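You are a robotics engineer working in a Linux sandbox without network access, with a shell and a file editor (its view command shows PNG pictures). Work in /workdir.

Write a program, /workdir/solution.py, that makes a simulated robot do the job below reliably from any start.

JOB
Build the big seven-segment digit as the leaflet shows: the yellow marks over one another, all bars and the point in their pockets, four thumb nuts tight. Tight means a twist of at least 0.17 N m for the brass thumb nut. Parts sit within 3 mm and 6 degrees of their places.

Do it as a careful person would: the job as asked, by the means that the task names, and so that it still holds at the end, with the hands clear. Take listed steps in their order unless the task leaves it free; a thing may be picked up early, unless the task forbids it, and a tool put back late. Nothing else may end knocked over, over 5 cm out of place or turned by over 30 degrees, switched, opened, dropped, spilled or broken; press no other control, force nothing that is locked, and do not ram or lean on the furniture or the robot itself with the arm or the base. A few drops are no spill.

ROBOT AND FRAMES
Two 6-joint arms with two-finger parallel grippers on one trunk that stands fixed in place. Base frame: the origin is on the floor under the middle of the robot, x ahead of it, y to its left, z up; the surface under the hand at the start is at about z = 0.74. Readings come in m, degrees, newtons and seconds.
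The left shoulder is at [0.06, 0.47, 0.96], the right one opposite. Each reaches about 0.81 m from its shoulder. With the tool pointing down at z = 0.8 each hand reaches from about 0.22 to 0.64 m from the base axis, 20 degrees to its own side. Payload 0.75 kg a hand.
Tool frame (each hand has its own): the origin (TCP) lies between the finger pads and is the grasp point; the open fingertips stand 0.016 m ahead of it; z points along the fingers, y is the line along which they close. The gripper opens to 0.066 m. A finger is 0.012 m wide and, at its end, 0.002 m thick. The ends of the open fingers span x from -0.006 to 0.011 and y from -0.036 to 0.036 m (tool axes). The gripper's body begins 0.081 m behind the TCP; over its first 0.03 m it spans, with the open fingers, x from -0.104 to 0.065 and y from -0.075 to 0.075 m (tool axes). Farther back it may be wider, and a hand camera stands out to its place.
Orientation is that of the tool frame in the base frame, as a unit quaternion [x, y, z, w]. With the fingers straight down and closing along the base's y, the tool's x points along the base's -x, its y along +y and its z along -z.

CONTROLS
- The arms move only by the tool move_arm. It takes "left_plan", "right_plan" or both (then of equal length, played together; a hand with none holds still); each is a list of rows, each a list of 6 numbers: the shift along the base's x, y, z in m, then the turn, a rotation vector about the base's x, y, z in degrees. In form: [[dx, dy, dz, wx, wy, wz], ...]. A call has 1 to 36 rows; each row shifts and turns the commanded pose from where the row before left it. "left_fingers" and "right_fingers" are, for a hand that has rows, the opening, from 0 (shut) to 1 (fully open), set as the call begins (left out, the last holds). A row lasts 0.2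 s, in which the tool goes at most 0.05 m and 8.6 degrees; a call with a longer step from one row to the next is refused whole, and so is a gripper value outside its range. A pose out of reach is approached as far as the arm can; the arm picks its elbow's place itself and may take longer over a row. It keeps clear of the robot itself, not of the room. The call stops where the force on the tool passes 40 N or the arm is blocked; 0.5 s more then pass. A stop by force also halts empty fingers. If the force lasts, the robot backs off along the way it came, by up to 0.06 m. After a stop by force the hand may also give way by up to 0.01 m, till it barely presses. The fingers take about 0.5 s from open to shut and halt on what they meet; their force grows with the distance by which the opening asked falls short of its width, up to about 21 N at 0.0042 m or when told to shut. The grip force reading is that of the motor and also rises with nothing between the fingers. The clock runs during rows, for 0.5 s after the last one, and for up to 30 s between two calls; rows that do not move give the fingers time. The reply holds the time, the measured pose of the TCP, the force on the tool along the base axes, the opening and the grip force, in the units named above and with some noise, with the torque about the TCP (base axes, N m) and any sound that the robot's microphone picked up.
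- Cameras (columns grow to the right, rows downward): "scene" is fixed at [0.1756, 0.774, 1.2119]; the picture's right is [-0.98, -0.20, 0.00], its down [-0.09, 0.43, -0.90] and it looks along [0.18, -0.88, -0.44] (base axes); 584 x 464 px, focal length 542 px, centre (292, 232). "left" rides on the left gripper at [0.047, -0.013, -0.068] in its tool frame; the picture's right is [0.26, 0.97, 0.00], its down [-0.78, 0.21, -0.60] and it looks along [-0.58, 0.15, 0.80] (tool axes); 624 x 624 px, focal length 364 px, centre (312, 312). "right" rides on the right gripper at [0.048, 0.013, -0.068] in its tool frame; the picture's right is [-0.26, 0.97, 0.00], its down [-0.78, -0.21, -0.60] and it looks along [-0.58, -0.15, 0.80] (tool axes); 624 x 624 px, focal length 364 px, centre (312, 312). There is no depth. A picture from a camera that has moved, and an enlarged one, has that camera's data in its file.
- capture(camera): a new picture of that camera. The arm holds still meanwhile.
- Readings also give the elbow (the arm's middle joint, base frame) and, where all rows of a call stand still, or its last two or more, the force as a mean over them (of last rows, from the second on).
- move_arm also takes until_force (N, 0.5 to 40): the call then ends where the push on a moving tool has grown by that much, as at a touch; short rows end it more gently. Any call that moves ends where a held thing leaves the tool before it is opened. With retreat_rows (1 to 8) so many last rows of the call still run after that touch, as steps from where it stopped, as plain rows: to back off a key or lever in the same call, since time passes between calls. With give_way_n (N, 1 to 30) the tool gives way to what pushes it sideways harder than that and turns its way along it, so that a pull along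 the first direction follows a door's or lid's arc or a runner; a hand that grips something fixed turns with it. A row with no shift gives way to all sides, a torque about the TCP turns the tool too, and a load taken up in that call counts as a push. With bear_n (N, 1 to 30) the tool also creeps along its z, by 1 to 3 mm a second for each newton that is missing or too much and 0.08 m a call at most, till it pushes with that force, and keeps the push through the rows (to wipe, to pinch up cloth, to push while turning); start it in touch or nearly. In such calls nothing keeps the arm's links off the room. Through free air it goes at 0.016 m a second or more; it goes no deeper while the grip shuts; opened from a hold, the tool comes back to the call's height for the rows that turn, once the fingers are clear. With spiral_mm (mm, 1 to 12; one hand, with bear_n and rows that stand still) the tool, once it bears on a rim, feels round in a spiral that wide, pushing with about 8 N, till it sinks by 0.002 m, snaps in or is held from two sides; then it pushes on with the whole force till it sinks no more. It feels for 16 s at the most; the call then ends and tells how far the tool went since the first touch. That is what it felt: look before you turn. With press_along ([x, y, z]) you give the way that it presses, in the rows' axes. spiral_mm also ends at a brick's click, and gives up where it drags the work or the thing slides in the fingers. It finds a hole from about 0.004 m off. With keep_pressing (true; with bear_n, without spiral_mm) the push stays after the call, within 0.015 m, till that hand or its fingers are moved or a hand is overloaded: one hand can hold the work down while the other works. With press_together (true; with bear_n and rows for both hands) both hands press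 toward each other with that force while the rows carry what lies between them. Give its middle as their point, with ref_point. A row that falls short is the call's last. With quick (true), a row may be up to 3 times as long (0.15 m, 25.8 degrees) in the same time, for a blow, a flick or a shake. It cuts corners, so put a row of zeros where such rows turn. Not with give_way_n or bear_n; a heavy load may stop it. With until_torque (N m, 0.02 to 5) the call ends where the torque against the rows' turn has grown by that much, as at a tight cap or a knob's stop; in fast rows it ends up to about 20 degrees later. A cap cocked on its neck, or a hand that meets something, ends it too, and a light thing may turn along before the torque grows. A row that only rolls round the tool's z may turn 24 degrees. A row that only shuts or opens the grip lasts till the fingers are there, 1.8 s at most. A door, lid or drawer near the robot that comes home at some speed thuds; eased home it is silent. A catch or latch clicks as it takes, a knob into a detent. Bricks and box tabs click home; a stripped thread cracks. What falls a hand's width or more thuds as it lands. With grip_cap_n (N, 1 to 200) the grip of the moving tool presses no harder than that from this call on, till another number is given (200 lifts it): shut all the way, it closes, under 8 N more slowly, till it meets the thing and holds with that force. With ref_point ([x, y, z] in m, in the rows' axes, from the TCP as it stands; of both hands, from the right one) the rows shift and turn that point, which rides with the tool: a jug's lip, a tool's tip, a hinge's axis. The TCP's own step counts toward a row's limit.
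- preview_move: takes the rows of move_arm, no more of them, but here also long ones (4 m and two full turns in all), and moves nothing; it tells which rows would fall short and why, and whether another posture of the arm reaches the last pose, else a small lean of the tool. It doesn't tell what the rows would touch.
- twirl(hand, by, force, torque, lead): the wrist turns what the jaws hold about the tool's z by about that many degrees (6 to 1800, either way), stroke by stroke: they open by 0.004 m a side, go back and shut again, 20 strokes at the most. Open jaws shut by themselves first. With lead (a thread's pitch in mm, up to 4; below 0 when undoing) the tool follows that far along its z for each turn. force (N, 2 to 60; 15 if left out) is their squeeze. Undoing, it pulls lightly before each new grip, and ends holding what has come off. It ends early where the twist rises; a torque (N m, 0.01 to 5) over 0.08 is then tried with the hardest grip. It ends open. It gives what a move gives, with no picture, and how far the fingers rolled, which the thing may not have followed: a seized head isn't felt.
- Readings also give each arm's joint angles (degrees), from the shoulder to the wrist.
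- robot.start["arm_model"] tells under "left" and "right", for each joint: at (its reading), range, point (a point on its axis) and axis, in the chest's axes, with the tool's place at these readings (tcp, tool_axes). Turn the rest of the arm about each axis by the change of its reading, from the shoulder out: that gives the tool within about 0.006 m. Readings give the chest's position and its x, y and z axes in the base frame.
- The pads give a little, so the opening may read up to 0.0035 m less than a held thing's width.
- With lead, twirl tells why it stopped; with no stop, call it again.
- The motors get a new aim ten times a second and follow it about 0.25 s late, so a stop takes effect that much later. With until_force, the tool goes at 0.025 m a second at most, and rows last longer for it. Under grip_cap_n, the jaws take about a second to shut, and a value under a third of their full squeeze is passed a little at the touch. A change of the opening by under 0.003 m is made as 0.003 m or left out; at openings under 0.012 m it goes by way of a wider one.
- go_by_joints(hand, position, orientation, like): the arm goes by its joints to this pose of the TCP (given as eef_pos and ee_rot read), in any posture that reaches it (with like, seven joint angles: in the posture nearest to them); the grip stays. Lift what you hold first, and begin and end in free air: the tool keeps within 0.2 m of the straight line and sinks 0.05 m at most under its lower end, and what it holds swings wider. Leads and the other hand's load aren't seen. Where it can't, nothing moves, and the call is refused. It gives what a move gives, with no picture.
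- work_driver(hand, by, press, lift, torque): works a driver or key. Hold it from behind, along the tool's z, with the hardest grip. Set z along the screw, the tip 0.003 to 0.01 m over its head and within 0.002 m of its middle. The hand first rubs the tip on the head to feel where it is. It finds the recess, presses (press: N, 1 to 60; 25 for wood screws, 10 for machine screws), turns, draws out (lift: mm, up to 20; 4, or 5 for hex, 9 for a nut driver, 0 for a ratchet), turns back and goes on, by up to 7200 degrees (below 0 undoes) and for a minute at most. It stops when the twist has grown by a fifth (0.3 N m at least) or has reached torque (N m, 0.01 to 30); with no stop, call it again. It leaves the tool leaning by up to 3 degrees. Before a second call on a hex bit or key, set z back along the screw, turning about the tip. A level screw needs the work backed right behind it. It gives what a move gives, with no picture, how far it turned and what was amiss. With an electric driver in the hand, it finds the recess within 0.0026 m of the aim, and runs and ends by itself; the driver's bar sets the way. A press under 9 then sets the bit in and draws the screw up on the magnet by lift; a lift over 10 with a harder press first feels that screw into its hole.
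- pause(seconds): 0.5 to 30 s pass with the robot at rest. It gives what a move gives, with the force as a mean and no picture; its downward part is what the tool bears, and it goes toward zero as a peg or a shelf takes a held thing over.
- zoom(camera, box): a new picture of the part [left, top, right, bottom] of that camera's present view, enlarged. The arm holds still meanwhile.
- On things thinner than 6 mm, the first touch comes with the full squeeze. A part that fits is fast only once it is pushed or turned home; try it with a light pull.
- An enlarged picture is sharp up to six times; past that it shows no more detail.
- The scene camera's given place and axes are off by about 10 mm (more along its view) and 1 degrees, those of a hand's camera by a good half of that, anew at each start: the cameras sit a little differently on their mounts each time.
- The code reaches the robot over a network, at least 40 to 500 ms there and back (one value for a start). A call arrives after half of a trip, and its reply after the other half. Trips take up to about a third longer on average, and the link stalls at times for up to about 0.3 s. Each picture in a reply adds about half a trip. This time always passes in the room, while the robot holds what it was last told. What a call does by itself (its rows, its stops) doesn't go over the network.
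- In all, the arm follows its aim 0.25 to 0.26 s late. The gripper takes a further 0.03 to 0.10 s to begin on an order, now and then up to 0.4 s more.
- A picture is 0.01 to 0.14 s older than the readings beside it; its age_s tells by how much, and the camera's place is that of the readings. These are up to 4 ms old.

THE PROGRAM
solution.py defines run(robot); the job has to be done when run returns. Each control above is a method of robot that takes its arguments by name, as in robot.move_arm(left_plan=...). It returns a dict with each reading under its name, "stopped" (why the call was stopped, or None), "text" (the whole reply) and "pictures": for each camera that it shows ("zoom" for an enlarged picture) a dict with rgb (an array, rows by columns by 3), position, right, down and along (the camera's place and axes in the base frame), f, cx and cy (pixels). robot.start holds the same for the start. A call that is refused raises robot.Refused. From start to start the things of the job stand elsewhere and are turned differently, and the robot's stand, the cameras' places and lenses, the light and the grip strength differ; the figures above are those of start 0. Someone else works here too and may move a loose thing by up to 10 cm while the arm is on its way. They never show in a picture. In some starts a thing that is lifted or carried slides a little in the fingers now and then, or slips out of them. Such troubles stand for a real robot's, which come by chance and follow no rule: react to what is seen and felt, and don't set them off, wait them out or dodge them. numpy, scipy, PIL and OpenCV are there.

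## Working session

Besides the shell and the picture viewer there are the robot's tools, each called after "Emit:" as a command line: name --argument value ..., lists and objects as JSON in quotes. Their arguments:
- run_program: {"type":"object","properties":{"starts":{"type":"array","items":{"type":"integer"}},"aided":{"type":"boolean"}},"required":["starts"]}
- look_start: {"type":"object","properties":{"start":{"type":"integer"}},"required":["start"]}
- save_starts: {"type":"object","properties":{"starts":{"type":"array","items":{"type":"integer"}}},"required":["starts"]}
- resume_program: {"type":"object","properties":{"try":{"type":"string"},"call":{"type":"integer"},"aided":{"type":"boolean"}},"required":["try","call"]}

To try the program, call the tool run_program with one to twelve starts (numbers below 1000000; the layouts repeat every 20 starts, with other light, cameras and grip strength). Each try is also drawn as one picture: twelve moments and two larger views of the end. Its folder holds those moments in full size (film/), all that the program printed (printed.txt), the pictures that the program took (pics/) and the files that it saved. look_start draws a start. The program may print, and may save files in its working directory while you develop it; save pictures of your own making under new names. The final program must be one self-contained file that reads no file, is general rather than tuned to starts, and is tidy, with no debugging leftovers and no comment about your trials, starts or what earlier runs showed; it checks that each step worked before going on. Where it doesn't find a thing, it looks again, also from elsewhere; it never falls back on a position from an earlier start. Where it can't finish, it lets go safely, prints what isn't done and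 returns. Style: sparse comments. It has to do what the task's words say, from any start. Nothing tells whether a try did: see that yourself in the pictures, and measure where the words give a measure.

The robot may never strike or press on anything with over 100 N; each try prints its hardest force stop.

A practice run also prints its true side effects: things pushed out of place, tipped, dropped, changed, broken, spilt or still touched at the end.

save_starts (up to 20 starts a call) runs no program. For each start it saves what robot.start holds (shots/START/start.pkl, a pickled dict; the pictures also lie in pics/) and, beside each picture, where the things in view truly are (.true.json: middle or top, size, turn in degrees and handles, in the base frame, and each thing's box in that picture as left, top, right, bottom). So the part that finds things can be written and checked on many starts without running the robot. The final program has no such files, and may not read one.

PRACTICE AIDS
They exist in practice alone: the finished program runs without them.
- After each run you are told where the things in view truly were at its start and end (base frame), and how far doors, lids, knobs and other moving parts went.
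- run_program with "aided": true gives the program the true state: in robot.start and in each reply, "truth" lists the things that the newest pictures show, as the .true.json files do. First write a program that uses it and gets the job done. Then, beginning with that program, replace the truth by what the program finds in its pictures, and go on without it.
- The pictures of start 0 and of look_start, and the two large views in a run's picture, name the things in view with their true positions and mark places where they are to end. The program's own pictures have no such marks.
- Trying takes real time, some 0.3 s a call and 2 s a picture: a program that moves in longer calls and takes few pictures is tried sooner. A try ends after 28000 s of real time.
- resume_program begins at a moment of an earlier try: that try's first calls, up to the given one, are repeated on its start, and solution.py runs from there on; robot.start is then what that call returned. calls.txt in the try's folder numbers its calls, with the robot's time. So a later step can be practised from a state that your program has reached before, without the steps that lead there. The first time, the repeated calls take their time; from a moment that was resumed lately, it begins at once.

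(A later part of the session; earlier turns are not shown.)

```bash
cd /workdir/src; cat i_hand.py j_plan.py
```

```text
LEVERS = (0.05, 0.05, 0.02)
FINGER_TINT, BASE_TINT = (0.09, 0.2), (0.03, 0.05)


def valid(q):
    return np.isfinite(q).all(-1)


@functools.lru_cache(None)
def orientations(yaws, pitches, rolls=(0,)):
    return np.array([frame(rotation=pointing(*angles)) for angles in itertools.product(yaws, pitches, rolls)])


class Hand(Arm):
    """An arm with its camera and its load, moving among the things of the world."""

    def __init__(self, robot, side, world):
        super().__init__(robot, side)
        self.world, self.lens = world, robot.start['pictures'][side]
        self.held, self.grip, self.origin, self.parked, self.calibrated = None, None, None, False, False
        self.gains = np.ones(3)
        self.balance(self.placed(self.lens).finger_colour(), FINGER_TINT, 0.8)

    def balance(self, colour, usual, share=1.0):
        """Takes out the camera's colour cast, judged by a surface whose usual tint is known."""
        warm, dry = share * (np.array(tint(colour)) - usual)
        self.gains = self.gains * np.exp([-warm, 0, dry])

    def placed(self, data, q=None, width=None):
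        """The picture with its camera at the place that the calibration gives."""
        q = self.refined(self.q, camera_pose(data) @ inv(self.nominal_mount), 2e-4) if q is None else q
        tool, width = self.pose_at(q), self.width if width is None else width
        picture = Picture(data, self.gains, tool @ self.mount, [moved_planes(tool, planes) for planes in finger_solids(round(width, 4))])
        picture.q, picture.data, picture.tool, picture.width = q, data, tool, width
        return picture

    def snap(self, middle=None, radius=0.0):
        """A picture; with a middle, an enlarged one of what lies within the radius."""
        whole = self.placed(self.lens, self.q)
        half = 1e3 if middle is None else max(52, radius * whole.focal / max(whole.local(middle)[2], 0.01))
        if half > 0.4 * whole.size.min():
            data = self.robot.capture(camera=self.side)['pictures'][self.side]
        else:
            pixel = np.clip(whole.project(middle), half, whole.size - half)
            data = self.robot.zoom(camera=self.side, box=np.r_[pixel - half, pixel + half].round().astype(int).tolist())['pictures']['zoom']
        note(side=self.side, q=self.q, width=self.width, things=describe(self.world), held=self.held and (self.held.shape.name, self.grip))  #dbg
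        return self.placed(data)

    def outline(self):
        load = []
        if self.held:
            (x0, y0, z0), (x1, y1, z1) = self.held.shape.corners.min(0) / MM, self.held.shape.corners.max(0) / MM
            load = [apply(self.grip, block(x0, x1, y0, y1, z0, z1))]
        return Outline(self.width, load)

    def travel(self, q):
        """Goes to these joint positions on the lowest path that is free."""
        if not valid(q):
            raise Trouble('the ' + self.side + ' arm cannot reach that far')
        room = self.world.gauge(self.outline(), self.held) if self.world.things else lambda pose: 1
        needed = min(0.018, room(self.pose) - 2 * MM, room(self.pose_at(q)) - 2 * MM)
        detours = [[end - np.radians(lift) * np.eye(6)[1] for end in (self.q, q)] for lift in (0, 4, 8, 13, 20)]
        tucked = [np.r_[end[0], np.radians([-8, 98]), end[3:]] for end in (self.q, q)]
        best = None
        for stops in detours + [[detours[2][0], *tucked, detours[2][1]]]:
            path = [self.q, *stops, q]
            least = min(room(self.pose_at(between)) for a, b in itertools.pairwise(path)
                        for between in np.linspace(a, b, 2 + int(np.abs(b - a) @ (40, 40, 30, 15, 15, 9))))
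            if best is None or least > best[0]:
                best = least, [b for a, b in itertools.pairwise(path) if norm(b - a) > 1e-6]
            if least > needed:
                break
        if best[0] < min(needed, 0.004):
            raise Trouble('no free path for the ' + self.side + ' hand')
        self.parked = False
        self.through(best[1], 0.75 if self.held else 1)

    def open_wide(self):
        if self.width < FULL_OPENING - 0.004:
            self.fingers(FULL_OPENING)

    def park(self):
        if not self.parked:
            self.travel(self.solve(frame((0.25, 0.45 * self.sign, 1.0), pointing(0))))
            self.parked = True
        if not self.synced:
            self.synchronise()

    def lift(self, height):
        """Goes straight up, as far as the arm reaches."""
        rises = np.linspace(0, height, 2 + int(max(height, 0) / 0.008))[1:]
        path = list(itertools.takewhile(valid, self.solve(np.array([moved(self.pose, EZ * rise) for rise in rises]))))
        if path and height > 0:
            self.through(path)

    def viewpoints(self, target, distance, turned):
        """Joint positions from which the camera sees the target past the fingers, and how obliquely."""
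        sight = unit([-0.29, 0.075 * self.sign, 0.95])
        poses = moved(turned @ frame(-self.mount[:3, 3] - distance * sight), target)
        q, oblique = self.solve(poses), np.degrees(np.arccos(-turned[:, 2, :3] @ sight))
        keep = valid(q) & (q[:, 2] > 0.55) & (np.abs(q[:, 5]) < 2.7) & (oblique < 44)
        return q[keep], oblique[keep]

    def look(self, target, distance, radius=None, unlike=None):
        """A picture of the target from above, or None; with `unlike`, from another side than that eye's."""
        q, oblique = self.viewpoints(target, distance, orientations(range(-180, 180, 15), range(-40, 41, 10), (-15, 0, 15)))
        cost = np.abs(q - self.q) @ (1, 1, 1, 0.6, 0.6, 0.3) + (oblique / 20) ** 2
        if unlike is not None:
            cost += [8 * ramp(angle((self.pose_at(one) @ self.mount)[:3, 3] - target, unlike - target), 35, 10) for one in q]
        room = self.world.gauge(self.outline(), self.held)
        for one in q[np.argsort(cost)[:60]]:
            if room(self.pose_at(one)) > 0.015:
                self.travel(one)
                return self.snap() if radius is None else self.snap(target, radius)
        return None

    def error(self, goal, at):
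        return gap(goal @ frame(at), self.pose @ frame(at))

    def height(self, goal, at):
        return -self.error(goal, at)[2]

    def sink(self, goal, at, height, tolerance, levers=LEVERS, touching=False):
        """Lowers the tool's point `at` along the goal's vertical, to this height over it; False if it is held up."""
        push = 0.0
        for step in range(45):
            error = self.error(goal, at)
            above, aside = -error[2] - height, norm(error[:2]) + levers[2] * abs(error[5]) / 2
            note(err=error.copy(), lag=push, phase='touch' if touching else 'sink')  #dbg
            if above < 0.8 * MM and (aside < tolerance + step * 3e-5 or above < -2 * MM):
                return True
            feed = np.clip((0.9 if touching else 0.6) * above, 1.5 * MM, 15 * MM)
            feed *= above > 0.8 * MM and aside < tolerance + 0.2 * above + step * 3e-5
            care = 1 if above < 0.012 else 0.4
            self.nudge(np.r_[error[:2], -feed, error[3:]], at, levers, push * (feed > 0), care, touching)
            progress = self.error(goal, at)[2] - error[2]
            if feed and progress < 0.5 * feed and (self.force[2] > 6 or push > 3.5 * MM):
                note(err=self.error(goal, at), lag=push, phase='held')  #dbg
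                return False
            if feed:
                push = push + MM if progress < 0.5 * feed else max(0.0, push - 0.5 * progress)
        return False

    def settle(self, goal, at, tolerance):
        for _ in range(4):
            error = self.error(goal, at)
            if norm(error[:3] * (1, 1, 0.7)) < tolerance:
                break
            self.nudge(error, at, LEVERS, care=0.5)

    def pass_rim(self, goal, at, height, spread, levers, attempts):
        """Gets the load past a rim that it may meet at this height, by setting it down at one spot after another."""
        for attempt in attempts:
            aim = moved(goal, turn(EZ, 137.5 * attempt) @ EX * spread * math.sqrt(max(attempt - 1, 0)))
            self.sink(aim, at, height + 2 * MM, 0.7 * MM, levers)
            if self.sink(aim, at, height - 5 * MM, 3 * MM, levers, True) or self.height(aim, at) < height - 2.4 * MM:
                return True
            error = self.error(aim, at)
            self.nudge(np.r_[error[:2], 3 * MM, error[3:]], at, levers, touching=True)
            print(f'[{(-error[2] - height) * 1e3:.1f} {error[0] * 1e3:.1f},{error[1] * 1e3:.1f}]', end='')  #dbg
        return False


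HOVER = 0.05
PINCH_POINT = EZ * 9 * MM
AROUND = range(0, 360, 30)
# Per shape: the point between the pads, the headings along which they close, the width, and a surcharge.
GRIPS = {
    SPACER: [((0, 0, 10), AROUND, 15, 0)],
    NUT: [((0, 0, 9.5), AROUND, 24.1, 0)],
    POINT: [((0, 0, 16.5), AROUND, 14, 0)],
    BAR: [((0, 0, 16.5), (90, 270), 14, 0), ((9, 0, 16.5), (90, 270), 14, 1), ((-9, 0, 16.5), (90, 270), 14, 1),
          ((0, 0, 16), (0, 180), 52, 5)],
    BOARD: [((CHIP_X, 0, 9), (0, 180), 14, 0), ((CHIP_X, 0, 9), (90, 270), 26, 5)],
    REFLECTOR: [((0, 0, 5.5), (0, 180), 22, 0)],
}


@functools.lru_cache(None)
def grasps(shape):
    """All tool poses on a shape, in its frame, with their widths and surcharges."""
    rows = [(frame(np.array(point) * MM, pointing(heading - 90, pitch)) @ frame(EZ * 2.5 * MM - FINGERTIP), width * MM, extra)
            for point, headings, width, extra in GRIPS[shape] for heading in headings for pitch in np.arange(-180, 180, 7.5)]
    return tuple(np.array(column) for column in zip(*rows))


def strain(hand, poses, rise=HOVER):
    """How awkward these tool poses are for a hand; infinite where it cannot come down to them."""
    cost = np.full(poses.shape[:-2], np.inf)
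    steep = poses[..., 2, 2] < -0.59
    q, above = hand.solve(poses[steep]), hand.solve(moved(poses[steep], EZ * rise))
    edge = np.degrees(np.minimum(np.minimum(q, above) - LOWEST, HIGHEST - np.maximum(q, above)))
    tilt = np.degrees(np.arccos(np.clip(-poses[steep][:, 2, 2], -1, 1)))
    total = (tilt / 32) ** 2 + (np.clip(1 - edge / (10, 10, 26, 20, 12, 15), 0, 1) ** 2).sum(1) * 3
    cost[steep] = np.where(edge.min(1) > 3, total, np.inf)
    return cost


class Plan:
    def __init__(self, cost, hand, grasp, width, goal):
        self.cost, self.hand, self.grasp, self.width, self.goal, self.final = cost, hand, grasp, width, goal, False


def plan_carry(hands, world, thing, goals, surcharges, rise, whim):
    """The easiest way for one hand to take a thing to one of the goals without touching anything else, or None.

    A whim above zero shuffles the options, so that a way that has failed is not tried over and over.
    """
    poses, widths, extras = grasps(thing.shape)
    holders = [hand for hand in hands if hand.held is thing]
    if holders:
        hands, poses, widths, extras = holders, inv(holders[0].grip)[None], [holders[0].width + MM], 0
    chance, options = np.random.default_rng(whim), []
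    surcharges = surcharges + min(whim, 4) * chance.random(len(goals))
    for number, hand in enumerate(hands):
        pick = (np.zeros(1) if holders else strain(hand, thing.pose @ poses)) + extras + min(whim, 4) * chance.random(len(poses))
        usable = np.flatnonzero(np.isfinite(pick))
        total = pick[usable] + strain(hand, goals[:, None] @ poses[usable], rise) + surcharges[:, None]
        goal, grasp = np.nonzero(np.isfinite(total))
        options.append(np.c_[total[goal, grasp], np.full(len(goal), number), usable[grasp], goal])
    options = np.concatenate(options)
    gauges, known, best = {}, {}, None

    def crowding(pose, width, *but):
        key = (pose.round(4) + 0.0).tobytes(), width, but
        if key not in known:
            if key[1:] not in gauges:
                gauges[key[1:]] = world.gauge(Outline(min(width + 0.011, FULL_OPENING)), *but)
            room = gauges[key[1:]](moved(pose, EZ * 2.5 * MM))
            known[key] = ramp(room, 5 * MM, 2.5 * MM) + 20 * ramp(room, 2.5 * MM, 0) if room > 0.5 * MM else np.inf
        return known[key]

    for cost, *indices in options[np.argsort(options[:, 0])[:30000]]:
        if (best and cost >= best.cost) or len(known) > 900:
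            break
        number, grasp, goal = map(int, indices)
        cost += 0 if holders else crowding(thing.pose @ poses[grasp], widths[grasp])
        cost += crowding(goals[goal] @ poses[grasp], widths[grasp], thing) if np.isfinite(cost) else 0
        if cost < (best.cost if best else np.inf):
            best = Plan(cost, hands[number], poses[grasp], widths[grasp], goals[goal])
    return best


def effort(hands, shape, starts, goals, surcharges, rise):
    """For each start, the least strain of carrying a shape on to a goal."""
    poses, _, extras = grasps(shape)
    least = np.full(len(starts), np.inf)
    for hand in hands:
        place = (strain(hand, goals[:, None] @ poses, rise) + surcharges[:, None]).min(0) + extras
        usable = np.isfinite(place)
        if usable.any():
            least = np.minimum(least, (strain(hand, starts[:, None] @ poses[usable]) + place[usable]).min(1))
    return least


def turned(pose, yaws):
    return np.array([pose @ frame(rotation=turn(EZ, yaw)) for yaw in yaws])


def variants(shape, pose):
    """The poses in which a shape looks the same as in this one."""
    if shape in PLATES:
        return pose[None]
    poses = turned(pose, (0, 180) if shape is BAR else range(0, 360, 15))
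    return np.r_[poses, poses @ frame(EZ * shape.height, turn(EY, 180))] if shape is SPACER else poses


def plate_places(world, plate):
    """Where a plate can be put down: around its place in the kit, with a surcharge for going off it."""
    side, cloud = 1 if plate.shape is BOARD else -1, world.cloud(plate)
    places, surcharges = [], []
    for x, y, yaw in itertools.product((0, -13, -26, 13), (0, -13, -24), (0, -7, 7)):
        place = world.base @ frame(np.array([x, (155 + y) * side, 8 * (side > 0)]) * MM, turn(EZ, yaw))
        hindrance = (np.abs(apply(inv(place), cloud))[:, :2] < PLATE_HALF + 4 * MM).all(1).any()
        places += list(turned(place, (0, 180)))
        surcharges += [math.hypot(x, y, 2 * yaw) / 25 + 80 * hindrance] * 2
    return np.array(places), np.array(surcharges)


def free_spots(world, thing):
    """Level, free spots on the tray or on a plate that lies firmly, and their surcharges."""
    grid = [(x, y) for x in (-108, -40, 0, 40, 108) for y in (*range(92, 360, 40), *range(-92, -300, -40))]
    spots = [(spot, 0) for spot in apply(world.base, raised(np.array(grid), 0))]
    for plate in world.all(BASE, BOARD):
        if tilt_of(plate.pose) < 1.5 and (plate.seat is None or world.topmost.shape is BASE):
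            tops = apply(plate.pose, raised(np.array([(28, 0), (0, 42), (0, -42), (-50, 42), (-50, -42)]), plate.shape.top / MM))
            spots += [(spot, 0.5 if plate.shape is BOARD else 4) for spot in tops]
    others = np.r_[world.cloud(thing), apply(world.base, RAILS)]
    footprint = raised(circle(0, 0, thing.shape.radius / MM + 3, 12), 0)
    return [(spot, extra + 6 * world.failures_near(spot, 0.03) + norm(spot - thing.middle)) for spot, extra in spots
            if np.abs(world.floor(spot + footprint) - spot[2]).max() < 2 * MM
            and np.linalg.norm((others[others[:, 2] > spot[2] + 0.003] - spot)[:, :2], axis=1).min() > thing.shape.radius + 0.01]


def part_places(world, thing, grip):
    """Where a small part can be put down: upright and, if need be, on its side and on its head."""
    shape, spots = thing.shape, free_spots(world, thing)
    tilt = tilt_of(thing.pose) if grip is None else angle(grip[:3, 2], -EZ)
    level = np.cross(thing.pose[2, :3], EZ) if grip is None else grip[1, :3]
    roll = 0 if shape is BAR else max(AROUND, key=lambda yaw: level @ turn(EZ, yaw)[:, 0])
    stages = [[np.eye(3), turn(EX, 180)] if shape is SPACER else [np.eye(3)],
              [turn(EX, side) @ turn(EZ, -roll) for side in (90, -90)], [turn(EX, 180)]]
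    for rotations in stages[:1 + (tilt > 25) + (tilt > 120 and shape is not SPACER)] if spots else ():
        places = [resting(shape, turn(EZ, yaw) @ rotation, spot, spot[2])
                  for spot, _ in spots for rotation in rotations for yaw in AROUND]
        yield np.array(places), np.repeat([extra for _, extra in spots], len(places) // len(spots))


def plan_relay(hands, world, thing, goal, rise, whim):
    """A way to a place where the thing can be gripped anew, and from which its goal is easier to reach."""
    goals, grip = variants(thing.shape, goal), next((hand.grip for hand in hands if hand.held is thing), None)
    places, costs, extras, worth = np.zeros((0, 4, 4)), [], [], np.zeros(len(goals))
    for stage, surcharges in [plate_places(world, thing)] if thing.shape in PLATES else part_places(world, thing, grip):
        aims = goals, worth
        onward = 2.5 + surcharges + np.minimum(effort(hands, thing.shape, stage, *aims, rise), 100)
        best = np.argsort(onward)[:96]
        goals, worth = np.r_[goals, stage[best]], np.r_[worth, onward[best]]
        places, costs, extras = np.r_[places, stage], np.r_[costs, onward], np.r_[extras, 2.5 + surcharges]
    checked = []
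    while len(places) and len(checked) < 10:
        plan = plan_carry(hands, world, thing, places, costs, HOVER, whim)
        if not plan:
            break
        there, later = Thing(thing.shape, plan.goal), World()
        later.things = [there] + [other for other in world.things if other is not thing]
        onward = plan_carry(hands, later, there, *aims, rise, 0)
        unlike = np.abs(places - plan.goal)
        chosen = unlike.sum((1, 2)).argmin()
        hitch = max(extras[chosen] + (onward.cost if onward else 90) - costs[chosen], 0)
        plan.cost += hitch
        checked.append(plan)
        if hitch < 1:
            break
        costs[(unlike[:, :3, 3].max(1) < 0.008) & (unlike[:, :3, :3].max((1, 2)) < (0.1 if thing.shape in PLATES else 0.6))] += hitch
    return min(checked, key=lambda plan: plan.cost, default=None)


def plan_next(hands, world, thing, goal, rise, whim):
    """The next leg of a thing's way to its goal, or None; `final` tells whether it ends there."""
    goals = variants(thing.shape, goal)
    direct = plan_carry(hands, world, thing, goals, np.zeros(len(goals)), rise, whim)
    if direct:
        direct.final = True
    relay = None if direct and direct.cost < 3.5 else plan_relay(hands, world, thing, goal, rise, whim)
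    return min((plan for plan in (direct, relay) if plan and plan.cost < 80), key=lambda plan: plan.cost, default=None)


def turning_poses(centre, pitch, yaws):
    """Tool poses that pinch a point and swing around the vertical through it."""
    return np.array([frame(centre, pointing(yaw, pitch)) @ frame(-PINCH_POINT) for yaw in yaws])


class Strokes:
    """A hand's clockwise sweep around a nut, from the first to the last heading; short strokes end at the finish."""

    def __init__(self, hand, pitch, first, last, finish):
        self.hand, self.pitch, self.first, self.last, self.finish = hand, pitch, first, last, finish
        self.play = np.array([PLAY, PLAY])

    def next(self, free, firm):
        """The first and last heading of a stroke, with so many degrees to go that are sure to be free."""
        end, span = (self.last, free) if free > 60 else (self.finish, 30 if firm else 60)
        return end + (min(span, self.first - end) + 0.1) // 15 * 15, end


def plan_strokes(hands, world, nut, centre, opening, whim):
    room, chance, best = world.gauge(Outline(opening), nut), np.random.default_rng(whim), (np.inf, None)
    for hand, pitch in itertools.product(hands, np.arange(-52.5, 53, 7.5)):
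        x, y, _ = centre - hand.shoulder
        outward, sweep = math.degrees(math.atan2(y, x)), 150 if pitch == 0 else 60
        yaws = outward + np.arange(sweep, -sweep - 1, -7.5)
        poses = turning_poses(centre, pitch, yaws)
        strains = strain(hand, poses, 0.035)
        free = [np.isfinite(cost) and room(pose) > 2 * MM for cost, pose in zip(strains, poses)]
        for usable, run in itertools.groupby(range(len(yaws)), free.__getitem__):
            run = list(run)
            if usable and len(run) > 4:
                finish = min(yaws[run[4:]], key=lambda yaw: abs(yaw - outward + 7))
                cost = 60 / (len(run) - 1) + strains[run].mean() + abs(finish - outward) / 15 + min(whim, 3) * chance.random()
                if cost < best[0]:
                    best = cost, Strokes(hand, pitch, yaws[run[0]], yaws[run[-1]], finish)
    return best[1]
```

```bash
cd /workdir/src; cat k_sight.py l_carry.py
```

```text
GROUPS = ((SPACER,), (NUT,), (BAR, POINT))
LOOKOUTS = [(-0.08, 0.32), (0.08, 0.32), (0, 0.41)]
SEARCH_GRID = [(x, y, 0) for x in (-0.08, 0.06, 0.18) for y in (-0.41, -0.28, -0.14, 0, 0.14, 0.28, 0.41)]


def kin(shape):
    return next((shapes for shapes in GROUPS if shape in shapes), (shape,))


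def levelled(pose, z):
    return frame(np.r_[pose[:2, 3], z], turn(EZ, yaw_of(pose)))


class Workplace:
    """Both hands and what they know of the work."""

    def __init__(self, robot):
        self.robot, self.world = robot, World()
        self.hands = [Hand(robot, side, self.world) for side in ('left', 'right')]

    def use(self, hand):
        for other in self.hands:
            if other is not hand:
                other.park()
        return hand

    def nearest_hands(self, point):
        return sorted(self.hands, key=lambda hand: norm(hand.shoulder - point))

    def first_views(self):
        for hand in self.hands:
            yield hand.placed(hand.lens)
        for x, y in itertools.product((0.42, 0.3, 0.52), (0, 0.12, -0.12, 0.25, -0.25)):
            hand = self.use(self.nearest_hands(np.array([x, y + MM, TRAY]))[0])
            q, oblique = hand.viewpoints(np.array([x, y, TRAY]), 0.37, orientations(range(-60, 61, 20), range(-20, 11, 10)))
            if len(q):
                hand.travel(q[np.argmax(oblique)])
                yield hand.snap()

    def find_base(self):
        for picture in self.first_views():
            fit = plates_in(picture, (BASE,), (-0.036, -0.012, 0.012, 0.036, 0.06)).get(BASE)
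            if fit:
                self.world.things.append(Thing(BASE, levelled(fit.pose, TRAY)))
                self.world.things[0].seat = np.eye(4)
                return
        raise Trouble('the base is nowhere to be seen')

    def varied_views(self, hand):
        """Joint positions that show the plates, each as unlike those before as can be."""
        room, turned = self.world.gauge(hand.outline()), orientations(range(-180, 180, 30), (-30, 0, 30), (-25, 0, 25))
        targets = apply(self.world.base, [(0, 0, 0.01), (0, 0.12 * hand.sign, 0.01)])
        views = np.array([q for target in targets for q in hand.viewpoints(target, 0.25, turned)[0]
                          if hand.pose_at(q)[2, 3] > 0.885 and room(hand.pose_at(q)) > 0.028])
        scaled = views * (1, 2, 1.5, 1.5, 1.5, 0.6)
        chosen = [np.argmin(np.abs(views[:, 3:] - (0, 1.2, 0)).sum(1))]
        while len(chosen) < 16:
            chosen.append(np.argmax(np.min([np.linalg.norm(scaled - scaled[k], axis=1) for k in chosen], axis=0)))
        return views[chosen]

    def calibrate(self, hand):
        """Learns how the arm and its camera differ from their readings, from pictures of the plates."""
        views, pictures, sightings = self.varied_views(self.use(hand)), [], []
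        second = hand is not self.hands[0]
        plates = {thing.shape: thing.pose for thing in self.world.all(*PLATES) if second}
        for batch in (views[:8], views[8:12], views[12:]):
            for q in sorted(batch, key=lambda q: q[5]):
                hand.travel(q)
                pictures.append(hand.snap())
                for shape, fit in plates_in(pictures[-1], PLATES).items():
                    sightings.append(Sighting(pictures[-1], fit))
                    plates.setdefault(shape, fit.pose)
            if BASE not in plates or len({id(sighting.q) for sighting in sightings}) < 6:
                continue
            misfit = calibrate(hand, sightings, plates, second, False)
            for reaches in (COARSE[1:], FINE):
                views_now = [hand.placed(picture.data, picture.q, picture.width) for picture in pictures]
                fits = [(picture, Fit(shape, [picture], pose, (5, 5, 5, 1.5, 1.5, 1.5), reaches))
                        for picture in views_now for shape, pose in plates.items()]
                refined = [Sighting(picture, fit) for picture, fit in fits if fit.support > 0.6 and fit.matches > 70]
                misfit = calibrate(hand, refined, plates, second, True) if len(refined) > 7 else [99]
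            print('calibration', hand.side, len(misfit), np.median(misfit).round(1), np.max(misfit).round(1))  #dbg
            if np.median(misfit) < 3:
                self.world.things = [Thing(shape, pose) for shape, pose in plates.items()] + self.world.loose(SPACER, NUT, BAR, POINT)
                self.world.all(BASE)[0].seat = np.eye(4)
                face = apply(self.world.base, raised(circle(0, 0, 35), 12))
                hand.balance(np.median(np.concatenate([picture.colours_at(face) for picture in views_now]), axis=0), BASE_TINT)
                return
        raise Trouble('the ' + hand.side + ' camera could not be calibrated')

    def plate_in(self, picture, shape):
        """A plate's pose, found by its mark or else near where it was; None if the picture does not show it."""
        marked = list(plates_in(picture, (shape,)).values())
        for guess in marked + self.world.all(shape):
            fit = Fit(shape, [picture], guess.pose, (6, 6, 4, 2, 2, 3), COARSE[1:], self.world.solids(*self.world.all(shape)))
            if fit.support > 0.7 and fit.matches > 70:
                return fit.pose
        return None

    def observe(self, picture, groups=GROUPS):
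        """Brings the list of loose things up to date with a picture."""
        world = self.world
        carried = [hand.held for hand in self.hands]
        for shapes in groups:
            if shapes[0] in PLATES:
                found = [Thing(shapes[0], pose) for pose in [self.plate_in(picture, shapes[0])] if pose is not None]
            else:
                found = [Thing(fit.shape, fit.pose) for fit in parts_in(world, picture, shapes)]
            for old in world.loose(*shapes):
                replaced = any(new.shape in PLATES or norm(new.middle - old.middle) < 0.012 for new in found)
                if old not in carried and (replaced or in_view(picture, old, 1.6, world.solids(old))):
                    world.forget(old)
            world.things += found

    def look(self, target, distance, radius=None, hands=None, unlike=None):
        for hand in hands or self.nearest_hands(target):
            if not hand.held:
                hand.open_wide()
            picture = self.use(hand).look(target, distance, radius, unlike)
            if picture:
                return picture
        return None

    def survey(self, hand):
        for x, y in LOOKOUTS:
            picture = self.look(apply(self.world.base, (x, y * hand.sign, 0)), 0.29, hands=[hand])
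            if picture:
                self.observe(picture)

    def search(self, shape, near, wanted, views):
        """Looks around a place, and ever farther from it, till so many loose things of this shape are known."""
        spots = [near] + sorted(apply(self.world.base, SEARCH_GRID), key=lambda spot: norm(spot - near))
        for spot, distance in [(spot, distance) for distance in (0.28, 0.19) for spot in spots][:views]:
            if len(self.world.loose(shape)) >= wanted:
                return
            picture = self.look(spot, distance)
            if picture:
                self.observe(picture, [kin(shape)])

    def check_base(self, picture):
        """Measures the place of what is built so far, if the picture shows enough of it."""
        world, plate = self.world, self.world.topmost
        others = world.solids(*[thing for thing in world.all(*PLATES, SPACER) if thing.seat is not None and plate.shape is not BASE], plate)
        guess = levelled(world.base, TRAY) @ plate.seat
        fit = Fit(plate.shape, [picture], guess, (1.5, 1.5, 0.4, 0.15, 0.15, 0.4), FINE, others)
        if 0 < fit.support < 0.7:
            wider = Fit(plate.shape, [picture], guess, (5, 5, 0.4, 0.15, 0.15, 1.5), COARSE[1:] + FINE[1:], others)
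            fit = wider if wider.support > max(fit.support + 0.12, 0.7) else fit
        print(f'base s{fit.support:.2f} n{fit.matches:.0f}', E6(gap(fit.pose, plate.pose)), end=' ')  #dbg
        if fit.support > 0.6 and fit.matches > 25:
            world.put_base(fit.pose @ inv(plate.seat))
        elif fit.support < 0.4 and fit.matches > 80 * fit.support > 0:
            raise Trouble('the base has moved')

    def relocate_base(self):
        """Finds what is built so far anew; tells whether it did."""
        plate = self.world.topmost
        for distance in (0.26, 0.33, 0.2):
            picture = self.look(plate.middle, distance)
            pose = picture and self.plate_in(picture, plate.shape)
            if pose is not None:
                self.world.put_base(levelled(pose @ inv(plate.seat), TRAY))
                self.check_base(picture)
                return True
        return False

    def prepare(self):
        for hand in self.hands:
            hand.synchronise()
        if not self.world.things:
            self.find_base()
        for hand in self.hands:
            if not hand.calibrated:
                self.calibrate(hand)
                hand.calibrated = True
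            self.survey(hand)


# Per shape: the rims that it may meet, as heights over its seat, and how far apart it tries them.
RIMS = {SPACER: [(56, 0.6), (42.7, 0.25)], BOARD: [(36, 0.6), (22.7, 0.25)], REFLECTOR: [(33.6, 0.6), (20.3, 0.25)],
        BAR: [(10, 0.6)], POINT: [(10, 0.6)], NUT: [(7.5, 0.6)]}
SHAPE_LEVERS = {BAR: (0.04, 0.04, 0.03), BOARD: (0.06, 0.1, 0.1), REFLECTOR: (0.06, 0.1, 0.1)}


def hover_of(shape):
    return (RIMS[shape][0][0] + 24) * MM


class Carrier(Workplace):
    """Picks things up and puts them down."""

    def examine(self, thing):
        """Looks closely at a thing's place; gives the thing as it lies now, with the picture."""
        large = thing.shape in PLATES
        picture = self.look(thing.middle, 0.26) if large else self.look(thing.middle, 0.15, 0.06)
        if picture:
            self.observe(picture, [kin(thing.shape)])
        self.world.forget(thing)
        near = [other for other in self.world.loose(thing.shape) if large or norm(other.middle - thing.middle) < 0.015]
        if not near:
            raise Trouble('the ' + thing.shape.name + ' is not where it was')
        return near[0], picture

    def pick(self, thing, plan, earlier):
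        hand, shape = self.use(plan.hand), thing.shape
        hand.open_wide()
        hand.travel(hand.solve(moved(thing.pose @ plan.grasp, EZ * HOVER)))
        picture = hand.snap(thing.middle, shape.radius + 0.015)
        others = self.world.solids(thing)
        fit = Fit(shape, [picture], thing.pose, (2, 2, 1, 1, 1, 2), FINE, others)
        print(f'pick s{fit.support:.2f}', E6(gap(fit.pose, thing.pose)), end=' ')  #dbg
        if fit.support < 0.5 or norm(gap(fit.pose, thing.pose)[:3]) > 0.005:
            self.world.forget(thing)
            raise Trouble('the ' + shape.name + ' has moved')
        thing.pose = Fit(shape, [picture, earlier], thing.pose, (2, 2, 1.5, 0.5, 0.5, 2), FINE[1:], others).pose
        hand.fingers(plan.width + 0.012)
        goal = thing.pose @ plan.grasp
        hand.sink(goal, FINGERTIP, 0.0, 1.2 * MM)
        print('err', E6(hand.error(goal, FINGERTIP)), end=' ')  #dbg
        if hand.height(goal, FINGERTIP) > 3.5 * MM:
            raise Trouble('the fingers met something above the ' + shape.name)
        hand.fingers(0)
        print(f'w{hand.width * 1e3:.1f}/{hand.squeeze:.0f}')  #dbg
        if abs(hand.width + MM - plan.width) > 0.003:
            raise Trouble('the ' + shape.name + ' was missed')
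        grip, pinched = inv(hand.pose) @ thing.pose, apply(plan.grasp, FINGERTIP)
        rotation = aligning(grip[:3, :3] @ plan.grasp[:3, 1], EY) @ grip[:3, :3]
        hand.held, hand.grip = thing, frame(apply(grip, pinched) * (1, 0, 1) - rotation @ pinched, rotation)
        hand.origin = hand.pose
        hand.lift(HOVER)
        if shape in PLATES:
            self.check_grip(hand)

    def check_grip(self, hand):
        """Measures how the load sits in the fingers, where it may have slid or swung; gives the picture."""
        thing = hand.held
        if hand.width < 0.006:
            raise Trouble('the ' + thing.shape.name + ' slipped out')
        picture, others = hand.snap(), self.world.solids(thing)
        tool = picture.tool

        def attempt(slide, swing):
            pivot = tool @ frame(FINGERTIP - EZ * 3 * MM)
            guess = moved(pivot @ frame(rotation=turn(EY, swing)) @ inv(pivot) @ tool @ hand.grip, -EZ * slide * MM)
            return Fit(thing.shape, [picture], guess, (1, 0.5, 1, 1, 1.2, 1), FINE, others, tool[:3, :3])
        fit = attempt(0, 0)
        for doubtful, swings in ((0.75, (-12, -6, 0, 6, 12)), (0.6, (-40, -30, -20, 20, 30, 40))):
            if fit.support < doubtful:
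                other = max((attempt(slide, swing) for slide in (-4, 0, 3, 6) for swing in swings), key=lambda fit: fit.support)
                fit = other if other.support > max(fit.support + 0.15, 0.6) else fit
        print(f'  grip s{fit.support:.2f} n{fit.matches:.0f}', E6(gap(inv(tool) @ fit.pose, hand.grip)), end=' ')  #dbg
        hand.grip, thing.pose = inv(tool) @ fit.pose, fit.pose
        return picture

    def aim(self, hand, seat):
        """The tool pose that puts the load on its seat, and the middle of the load's underside in the tool's frame."""
        goal, shape = self.world.base @ seat @ inv(hand.grip), hand.held.shape
        depth = -((shape.corners - shape.middle) @ seat[2, :3]).min()
        return goal, apply(hand.grip, shape.middle) - goal[2, :3] * depth

    def lower(self, hand, seat, rims, attempt):
        """Takes the load down to its seat, past these rims; tells whether it got there."""
        thing = hand.held
        levers, large = SHAPE_LEVERS.get(thing.shape, LEVERS), thing.shape in PLATES
        for height, spread in rims:
            if not hand.pass_rim(*self.aim(hand, seat), height * MM, spread * MM, levers, range(4 * attempt, 4 * attempt + 8)):
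                return False
            print('|', end='')  #dbg
            if large:
                before = hand.grip
                self.check_grip(hand)
                if norm(gap(hand.grip, before)[3:]) > np.radians(1.2):
                    return False
        goal, at = self.aim(hand, seat)
        if rims:
            hand.sink(goal, at, 0.012, 3 * MM, levers, True)
        else:
            hand.sink(goal, at, 0.004, 1.2 * MM, levers)
        hand.sink(goal, at, 0.0005, 3 * MM, levers, True)
        print('in', E6(hand.error(goal, at)), end='')  #dbg
        if rims and thing.shape is SPACER:
            return hand.height(goal, at) < 0.02
        self.check_grip(hand)
        error = hand.error(*self.aim(hand, seat))
        print('off', E6(error), end=' ')  #dbg
        return -error[2] < 3.2 * MM and norm(error[:2]) < 3.5 * MM and norm(error[3:5]) < np.radians(1.5 if large else 9)

    def release(self, hand, rise):
        hand.held.pose = hand.pose @ hand.grip
        hand.fingers(hand.width + 0.012)
        hand.held = None
        hand.lift(rise)

    def deliver(self, plan):
        """Brings the load to the plan's goal and lets go of it there."""
        hand, world, thing = plan.hand, self.world, plan.hand.held
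        seat, rims = inv(world.base) @ plan.goal, RIMS[thing.shape] if plan.final else []
        hover = hover_of(thing.shape) if plan.final else 0.04
        for attempt in range(3 if plan.final else 2):
            hand.travel(hand.solve(moved(self.aim(hand, seat)[0], EZ * hover)))
            picture = self.check_grip(hand)
            if plan.final:
                self.check_base(picture)
            goal, at = self.aim(hand, seat)
            slid = gap(inv(hand.grip), plan.grasp)
            if norm(slid[:3]) > 0.005 or norm(slid[3:]) > 0.15:
                if not np.isfinite(strain(hand, goal[None])[0]) or world.gauge(Outline(hand.width + 0.012), thing)(goal) < -MM:
                    raise Trouble('the ' + thing.shape.name + ' has slid too far in the fingers')
            if self.lower(hand, seat, rims, attempt):
                thing.seat = seat if plan.final else None
                self.release(hand, hover if thing.shape is SPACER else HOVER)
                world.put_base(world.base)
                return
            print('\n  again', end='')  #dbg
            hand.lift(hover - hand.height(goal, at))
        world.failures.append(plan.goal[:3, 3])
        raise Trouble('the ' + thing.shape.name + ' does not go down')

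    def put_back(self, hand):
        """Sets the load down where it was taken from or, if there is no way back, right below."""
        goal = hand.origin
        try:
            hand.travel(hand.solve(moved(goal, EZ * HOVER)))
        except Trouble:
            goal = moved(hand.pose, EZ * (goal[2, 3] - hand.pose[2, 3]))
        with contextlib.suppress(Trouble):
            hand.sink(goal, FINGERTIP, 0.0, 2 * MM)
        self.release(hand, HOVER)
```

```bash
cd /workdir/src; cat m_nuts.py n_job.py z_run.py; cat ../dev/rec.py ../dev/full.py ../dev/mk.sh
```

```text
NUT_SEAT, THREAD_TOP, THREAD_PITCH = 0.0545, 0.0605, 0.001
SURELY_FREE, SURELY_DOWN = 5.3 * 360, 9 * 360
PINCH, STROKE_OPENING = 0.008, 0.04
FIRM_TWIST, FIRM_STROKES = 0.2, 3


def turning_done(nut):
    """The most that a nut at this height can have been turned, in degrees."""
    return max(THREAD_TOP + 1.3 * MM - nut.seat[2, 3], 0) / THREAD_PITCH * 360


class Tightener(Carrier):
    """Screws nuts down, stroke by stroke; a leaning hand swings around the stud."""

    def sight_nut(self, nut, picture):
        """Measures a nut's height on its stud, and follows the tray if that has crept."""
        others = self.world.solids(nut)
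        fit = max((Fit(NUT, [picture], guess, (1, 1, 1, 0.3, 0.3, 8), FINE, others) for guess in turned(nut.pose, (0, 10, 20))),
                  key=lambda fit: fit.support)
        print(f'nut s{fit.support:.2f}', (gap(fit.pose, nut.pose)[:3] * 1e3).round(1), f'z{(fit.pose[2, 3] - TRAY) * 1e3:.1f}', end=' ')  #dbg
        if fit.support > 0.55:
            shift = gap(fit.pose, nut.pose)[:3]
            nut.seat = moved(nut.seat, shift * EZ)
            self.world.put_base(moved(self.world.base, shift * (1, 1, 0)))
        return fit.support > 0.55

    def swing(self, strokes, nut, start, end, opening=None):
        """Swings the hand around the nut from one heading to another; gives the joint positions on the way."""
        yaws = np.linspace(start, end, 2 + int(abs(end - start) / (6.1 if strokes.pitch else 7.1)))
        way = strokes.hand.solve(turning_poses(apply(nut.pose, EZ * PINCH), strokes.pitch, yaws))
        strokes.hand.through(way[1:], 3, strokes.play, opening)
        return way

    def swing_back(self, strokes, nut, start, end):
        """Swings with open fingers, and learns from it how far the arm's joints stay behind."""
        way = self.swing(strokes, nut, start, end, STROKE_OPENING)
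        for joint, (step, short) in enumerate(zip(way[-1, :3] - way[-2, :3], way[-1] - strokes.hand.q)):
            if abs(step) > np.radians(0.15):
                entry = int(step > 0), joint
                strokes.play[entry] = np.clip(strokes.play[entry] + 0.6 * short * np.sign(step), 0, np.radians(2))

    def stroke(self, strokes, nut, start, end):
        """Grips and turns; tells whether the nut held against it, by its twist or by forcing the hand aside."""
        hand, centre = strokes.hand, apply(nut.pose, EZ * PINCH)
        print(E6(hand.error(turning_poses(centre, strokes.pitch, [start])[0], PINCH_POINT)), end=' ')  #dbg
        hand.settle(turning_poses(centre, strokes.pitch, [start])[0], PINCH_POINT, 2.5 * MM)
        hand.fingers(0)
        if abs(hand.width - 0.023) > 0.003:
            raise Trouble('the nut was missed')
        before = apply(hand.pose, PINCH_POINT)
        nut.turned += start - end
        nut.seat[2, 3] = max(nut.seat[2, 3] - (start - end) / 360 * THREAD_PITCH, min(nut.seat[2, 3], NUT_SEAT))
        self.world.put_base(self.world.base)
        self.swing(strokes, nut, start, end)
        twist = hand.torque[2] + np.cross(hand.pose[:3, 3] - centre, hand.force)[2]
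        aside = norm((apply(hand.pose, PINCH_POINT) - before)[:2])
        print(f'tw {twist:.2f} as {aside * 1e3:.1f} w{hand.width * 1e3:.1f}', E6(hand.error(turning_poses(centre, strokes.pitch, [end])[0], PINCH_POINT)), hand.force, np.degrees(strokes.play[[1, 0], [1, 2]]), end=' ')  #dbg
        if hand.width < 0.019:
            raise Trouble('the fingers slipped off the nut')
        return twist > FIRM_TWIST or aside > 3.5 * MM

    def tighten(self, nut, whim):
        low = apply(self.world.base, np.r_[nut.seat[:2, 3], NUT_SEAT + PINCH])
        strokes = plan_strokes(self.hands, self.world, nut, low, STROKE_OPENING, whim)
        if not strokes:
            raise Trouble('no hand can turn the nut')
        hand, yaw = self.use(strokes.hand), strokes.finish
        print('\nstrokes', hand.side, strokes.pitch, round(strokes.first - strokes.last), round(strokes.finish - strokes.last), f'c{len(LOG) + BASECALL[0]}', (self.world.base[:2, 3] * 1e3).round(1), round(yaw_of(self.world.base), 1))  #dbg
        hand.fingers(STROKE_OPENING)
        hand.travel(hand.solve(turning_poses(low + EZ * 0.035, strokes.pitch, [yaw])[0]))
        picture = hand.snap()
        self.check_base(picture)
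        if not self.sight_nut(nut, picture):
            raise Trouble('the nut is not on its stud')
        hand.sink(turning_poses(apply(nut.pose, EZ * PINCH), strokes.pitch, [yaw])[0], PINCH_POINT, 0.0, 1.5 * MM)
        firm, sighted = 0, nut.turned
        while firm < FIRM_STROKES and nut.turned < SURELY_DOWN:
            free = min(SURELY_FREE - nut.turned, ((nut.seat[2, 3] - NUT_SEAT) / THREAD_PITCH + 0.5) * 360)
            start, end = strokes.next(free, firm)
            print('\n  ', round(nut.turned), end=' ')  #dbg
            self.swing_back(strokes, nut, yaw, start)
            if nut.turned - sighted >= 200 or firm:
                self.sight_nut(nut, hand.snap())
                print([(x['yaw'], x['centre'][2]) for x in LOG[-1][2].get('truth', []) if 'nut' in x['name'] and norm(np.array(x['centre']) - nut.middle) < .03], end='')  #dbg
                sighted = nut.turned
            held = self.stroke(strokes, nut, start, end) and free <= 60
            firm, yaw = max(firm + (1 if held else -1), 0), end
        hand.fingers(STROKE_OPENING)
        hand.lift(0.04)
        picture = hand.snap()
        self.sight_nut(nut, picture)
        print('firm', firm)  #dbg
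        nut.tight = nut.seat[2, 3] < NUT_SEAT + 3 * MM
        if not nut.tight:
            nut.turned = turning_done(nut)
            raise Trouble('the nut has not run down its thread')
        self.check_base(picture)


class Place:
    def __init__(self, shape, x, y, z, yaw=0):
        self.shape, self.seat = shape, frame(np.array([x, y, z]) * MM, turn(EZ, yaw))


# The leaflet's steps; within a step the far places come first, while there is most room for a leaning hand.
STEPS = [
    ('the four spacers', [Place(SPACER, x, y, 12) for x, y, _ in STUDS / MM]),
    ('the lamp board', [Place(BOARD, 0, 0, 32)]),
    ('the reflector', [Place(REFLECTOR, 0, 0, 34.4)]),
    ('the cross bars', [Place(BAR, x, y, 34.4, 90) for x, y in CROSS_BARS]),
    ('the upright bars and the point', [Place(BAR, x, y, 34.4) for x, y in UPRIGHT_BARS] + [Place(POINT, *POINT_PLACE, 34.4)]),
    ('the four tight nuts', [Place(NUT, x, y, THREAD_TOP / MM) for x, y, _ in STUDS / MM]),
]
PATIENCE = 14
MISHAPS = (Trouble, ValueError, IndexError, cv2.error)


class Inspector(Tightener):
    """Keeps track of which places are filled."""

    def occupant(self, place):
        return next((thing for thing in self.world.all(place.shape)
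                     if thing.seat is not None and norm(thing.seat[:2, 3] - place.seat[:2, 3]) < 0.008), None)

    def done(self, place):
        thing = self.occupant(place)
        return thing is not None and (thing.shape is not NUT or thing.tight)

    def missing(self, shape):
        return sum(place.shape is shape and not self.occupant(place) for _, places in STEPS for place in places)

    def things_at(self, place):
        spot = apply(self.world.base, place.seat[:3, 3])
        return [thing for thing in self.world.all(place.shape) if place.shape in PLATES or norm((thing.middle - spot)[:2]) < 0.012]

    def seat_shown(self, place, picture):
        """The seat on which a picture shows a part in this place, or None, and how well the part's edges were found."""
        shape, world = place.shape, self.world
        seats = [seat for drop in (0, 3, 6) for seat in turned(moved(place.seat, -EZ * drop * MM), (0, 10, 20))]
        spread, others = (0.8, 0.8, 2.5, 2, 2, 8 if shape is NUT else 1), world.solids(*self.things_at(place))
        fit = max((Fit(shape, [picture], world.base @ seat, spread, FINE, others) for seat in (seats if shape is NUT else seats[:1])),
                  key=lambda fit: fit.support)
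        off = gap(inv(world.base) @ fit.pose, place.seat)
        print(f'sits s{fit.support:.2f} n{fit.matches:.0f}', E6(off), end=' ')  #dbg
        seen = fit.support > 0.57 and fit.matches > 15 and norm(off[:2]) < 3 * MM
        level = tilt_of(fit.pose) < (2 if shape in PLATES else 7) and (shape in (SPACER, NUT) or abs(off[2]) < 3.2 * MM)
        return moved(place.seat, EZ * off[2] * (shape is NUT)) if seen and level else None, fit

    def audit(self, place, picture=None):
        """Finds out whether a place is filled, from this picture or from close by, and notes it."""
        world, large = self.world, place.shape in PLATES
        seat, fit = self.seat_shown(place, picture) if picture else (None, None)
        middle, eye = apply(world.base @ place.seat, place.shape.middle), None
        for _ in range(2):
            picture = seat is None and self.look(middle, 0.26 if large else 0.16, unlike=eye)
            if picture:
                if not large:
                    self.check_base(picture)
                (seat, fit), eye = self.seat_shown(place, picture), picture.eye
                if 0 < fit.support < 0.35 and fit.matches > 30 * fit.support:
                    break
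        thing = self.occupant(place)
        if seat is None:
            world.forget(thing)
        elif thing is None:
            world.forget(*self.things_at(place))
            thing = Thing(place.shape, world.base @ seat)
            thing.seat = seat
            thing.turned = turning_done(thing)
            world.things.append(thing)
        return seat is not None

    def review(self, places):
        """Looks over these places once more; any that turns out empty is open again."""
        picture = self.look(self.world.topmost.middle, 0.22)
        if picture:
            self.check_base(picture)
        for place in places:
            self.audit(place, picture)


class Builder(Inspector):
    """Works through the leaflet, and takes a new look whenever something has gone wrong."""

    def __init__(self, robot):
        super().__init__(robot)
        self.setbacks, self.busy_at = 0, None

    def plan(self, thing, place, planner=plan_next):
        return planner(self.hands, self.world, thing, self.world.base @ place.seat, hover_of(thing.shape) + 0.008, self.setbacks)

    def choose(self, place):
        """The loose part that is easiest to bring to a place."""
        world, best = self.world, (np.inf, None)

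        def remoteness(thing):
            return norm(thing.middle - apply(world.base, place.seat[:3, 3])) + 0.3 * world.failures_near(thing.middle, 0.015)
        for thing in sorted(world.loose(place.shape), key=remoteness):
            plan = self.plan(thing, place)
            best = min(best, (plan.cost + 10 * remoteness(thing) if plan else np.inf, thing), key=lambda entry: entry[0])
            if plan and plan.cost < 3.5:
                break
        if not best[1] and not world.loose(place.shape):
            raise Trouble('no ' + place.shape.name + ' is to be found')
        return best[1] or min(world.loose(place.shape), key=remoteness)

    def fetch(self, place):
        """Picks up a part for this place; gives the plan for it."""
        world = self.world
        if not world.loose(place.shape):
            self.search(place.shape, world.base[:3, 3] if self.busy_at is None else self.busy_at, 1, 44)
        thing = self.choose(place)
        self.busy_at = thing.middle
        thing, picture = self.examine(thing)
        plan = self.plan(thing, place)
        if not plan:
            world.forget(thing)
            raise Trouble('the ' + place.shape.name + ' cannot be brought to its place')
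        print(f'\n{place.shape.name}', (place.seat[:2, 3] * 1e3).round().tolist(), f'c{len(LOG) + BASECALL[0]}', plan.hand.side, 'final' if plan.final else 'relay', f'{plan.cost:.1f} tilt {tilt_of(thing.pose):.0f} {180 - tilt_of(thing.pose @ plan.grasp):.0f},{180 - tilt_of(plan.goal @ plan.grasp):.0f}', end=' ')  #dbg
        if plan.final and place.shape in PLATES:
            hand = self.use(plan.hand)
            hand.open_wide()
            hand.travel(hand.solve(moved(plan.goal @ plan.grasp, EZ * hover_of(place.shape))))
            self.check_base(hand.snap())
            plan.goal = world.base @ place.seat
        self.pick(thing, plan, picture)
        return plan

    def put_aside(self, hand, place):
        plan = self.setbacks % 3 and self.plan(hand.held, place, plan_relay)
        if plan:
            self.deliver(plan)
        else:
            self.put_back(hand)

    def advance(self, place):
        """One leg of the work on a place."""
        holders = [hand for hand in self.hands if hand.held]
        if holders:
            self.put_aside(holders[0], place)
        elif self.occupant(place):
            self.tighten(self.occupant(place), self.setbacks)
        else:
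            plan = self.fetch(place)
            self.deliver(plan)
            if plan.final and not self.audit(place, plan.hand.snap()):
                self.busy_at = plan.goal[:3, 3]
                raise Trouble('the ' + place.shape.name + ' does not sit in its place')

    def withdraw(self, hand):
        """Gets a hand out of whatever it was doing, straight upward."""
        if hand.held and hand.width < 0.006:
            self.world.forget(hand.held)
            hand.held, self.busy_at = None, hand.pose[:3, 3] * (1, 1, 0) + EZ * TRAY
        with contextlib.suppress(Trouble):
            if hand.shut and not hand.held and hand.width > 0.006:
                hand.fingers(hand.width + 0.012)
        with contextlib.suppress(Trouble):
            hand.lift(TRAY + 0.11 - apply(hand.pose, FINGERTIP)[2])
        if not hand.synced:
            hand.synchronise()

    def recover(self, place):
        for hand in self.hands:
            self.withdraw(hand)
        if place and not any(hand.held for hand in self.hands):
            if self.relocate_base() or place.shape in PLATES:
                self.audit(place)
            if self.busy_at is not None and not self.occupant(place):
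                self.world.failures.append(self.busy_at)
                self.search(place.shape, self.busy_at, self.missing(place.shape), 5)

    def persist(self, action, place=None):
        """Does one thing; tells whether it went well, and if not, gets ready for another try."""
        try:
            action()
            return True
        except MISHAPS as trouble:
            print('\nTROUBLE', str(trouble)[:90], f'c{len(LOG) + BASECALL[0]}', '' if isinstance(trouble, Trouble) else __import__('traceback').format_exc()[-700:])  #dbg
            self.setbacks += 1
            if self.setbacks > PATIENCE:
                raise Trouble(str(trouble)) from trouble
            with contextlib.suppress(*MISHAPS):
                self.recover(place)
            return False

    def fill(self, places):
        for _ in range(12 * len(places) + PATIENCE):
            waiting = [place for place in places if not self.done(place)]
            if not waiting:
                return
            place = waiting[self.setbacks // 4 % len(waiting)]
            if self.persist(lambda: self.advance(place), place) and self.done(place):
                self.setbacks = 0
        raise Trouble('the work does not get on')

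    def build(self):
        while not self.persist(self.prepare):
            pass
        for number, (_, places) in enumerate(STEPS):
            checkpoint(self, f'step{number}')  #dbg
            self.fill(places)
        on_top = [place for _, places in STEPS[3:] for place in places]
        for _ in range(3):
            print('\nreview', f'c{len(LOG) + BASECALL[0]}')  #dbg
            if self.persist(lambda: self.review(on_top), on_top[0]) and all(map(self.done, on_top)):
                return
            self.fill(on_top)

    def finish(self):
        """Leaves both hands empty and clear of the work."""
        for hand in self.hands:
            with contextlib.suppress(*MISHAPS):
                self.withdraw(hand)
                if hand.held:
                    self.put_back(hand)
            with contextlib.suppress(*MISHAPS):
                hand.park()


def run(robot):
    job = Builder(robot)
    try:
        job.build()
    except Trouble as trouble:
        print('Stopped:', trouble)
    finally:
        job.finish()
    left = [name for name, places in STEPS if not all(map(job.done, places))]
    print('Not done: ' + ', '.join(left) if left else 'The digit is built and its four nuts are tight.')


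import pickle, time, os
LOG=[]
CAP=[2200]
class Capped(Exception): pass
class Rec:
    def __init__(s,robot):
        s.r=robot; s.start=robot.start; s.Refused=robot.Refused
        s.add('start',{},robot.start)
    def add(s,name,kw,r):
        d={k:v for k,v in r.items() if k!='pictures'}
        d['pictures']={c:{a:b for a,b in p.items() if a!='rgb'} for c,p in r['pictures'].items()}
        LOG.append((name,kw,d))
    def __getattr__(s,name):
        def f(**kw):
            if len(LOG)==CAP[0]: LOG.append(LOG[-1]); raise Capped()
            r=getattr(s.r,name)(**kw); s.add(name,kw,r); return r
        return f
    def save(s):
        pickle.dump(LOG,open('log.pkl','wb'))
def note(**k): LOG[-1][2].update(k)
np.set_printoptions(suppress=True,linewidth=200,precision=2)
def describe(world): return [(t.shape.name,t.pose.copy(),None if t.seat is None else t.seat.copy()) for t in world.things]
SHAPES={s.name:s for s in (BASE,BOARD,REFLECTOR,SPACER,NUT,BAR,POINT)}
def restore(world,things):
    world.things=[]
    for n,p,s in things:
        t=Thing(SHAPES[n],p); t.seat=s; world.things.append(t)
HANDKEYS='offset mount nominal_mount shift q command aim bias synced shut width parked calibrated grip origin gains'.split()
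def checkpoint(job,name):
    st=dict(things=describe(job.world),call=len(LOG)-1+BASECALL[0],hands=[{k:getattr(h,k) for k in HANDKEYS}|dict(lens={k:v for k,v in h.lens.items() if k!='rgb'},held=h.held and job.world.things.index(h.held)) for h in job.hands])
    pickle.dump(st,open(f'{name}.ck','wb')); print('checkpoint',name,'call',st['call'])
BASECALL=[0]
def resumed(cls,robot,file):
    st=pickle.load(open(file,'rb')); BASECALL[0]=st['call']
    class R: pass
    old=robot.start; s=dict(old); s['pictures']={sd:h['lens']|dict(rgb=np.zeros((624,624,3),'u1')) for sd,h in zip(('left','right'),st['hands'])}
    s.setdefault('chest position',[0,0,.96])
    for sd in ('left','right'):
        for k,v in (('_joint angles',[0,0,0,90,0,90,0]),('_eef_pos',[.3,0,1]),('_ee_rot',[0,1,0,0]),('_gripper_width',.066),('_grasp_force',0),('_force',[0,0,0]),('_torque',[0,0,0])): s.setdefault(sd+k,v)
    robot.start=s; job=cls(robot); restore(job.world,st['things'])
    for h,d in zip(job.hands,st['hands']):
        for k in HANDKEYS: setattr(h,k,d.get(k,getattr(h,k)))
        if 'gains' not in d: h.gains=np.ones(3)
        if 'aim' not in d: h.aim=h.forward(h.command)
        h.held=None if d['held'] is None else job.world.things[d['held']]
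    pickle.dump(st,open('resumed.ck','wb'))
    return job
import builtins
_OUT=open('out.txt','a') if 'Builder' in globals() and not os.path.exists('lib.py') else None
def print(*a,**k):
    if _OUT is None: return builtins.print(*a,**k)
    builtins.print(*a,**k,file=_OUT); _OUT.flush()
    if a and isinstance(a[0],str) and a[0].strip().startswith(('TROUBLE','GAVE','LEFT')): builtins.print(a[0].strip(),*a[1:])
def main(robot):
    job=Builder(robot)
    try: job.build()
    except (Trouble,Capped) as e: print('GAVE UP',repr(e))
    job.finish()
    print('\nLEFT',[n for n,ps in STEPS if not all(job.done(p) for p in ps)],len(LOG),'calls')
#!/bin/bash
cat $(ls src/*.py | grep -v z_run) dev/rec.py "$@" > solution.py
cat >> solution.py <<'F'
def run(robot):
    robot=Rec(robot)
    try: main(robot)
    finally: robot.save()
F
python3 -c "compile(open('solution.py').read(),'s','exec')"
```

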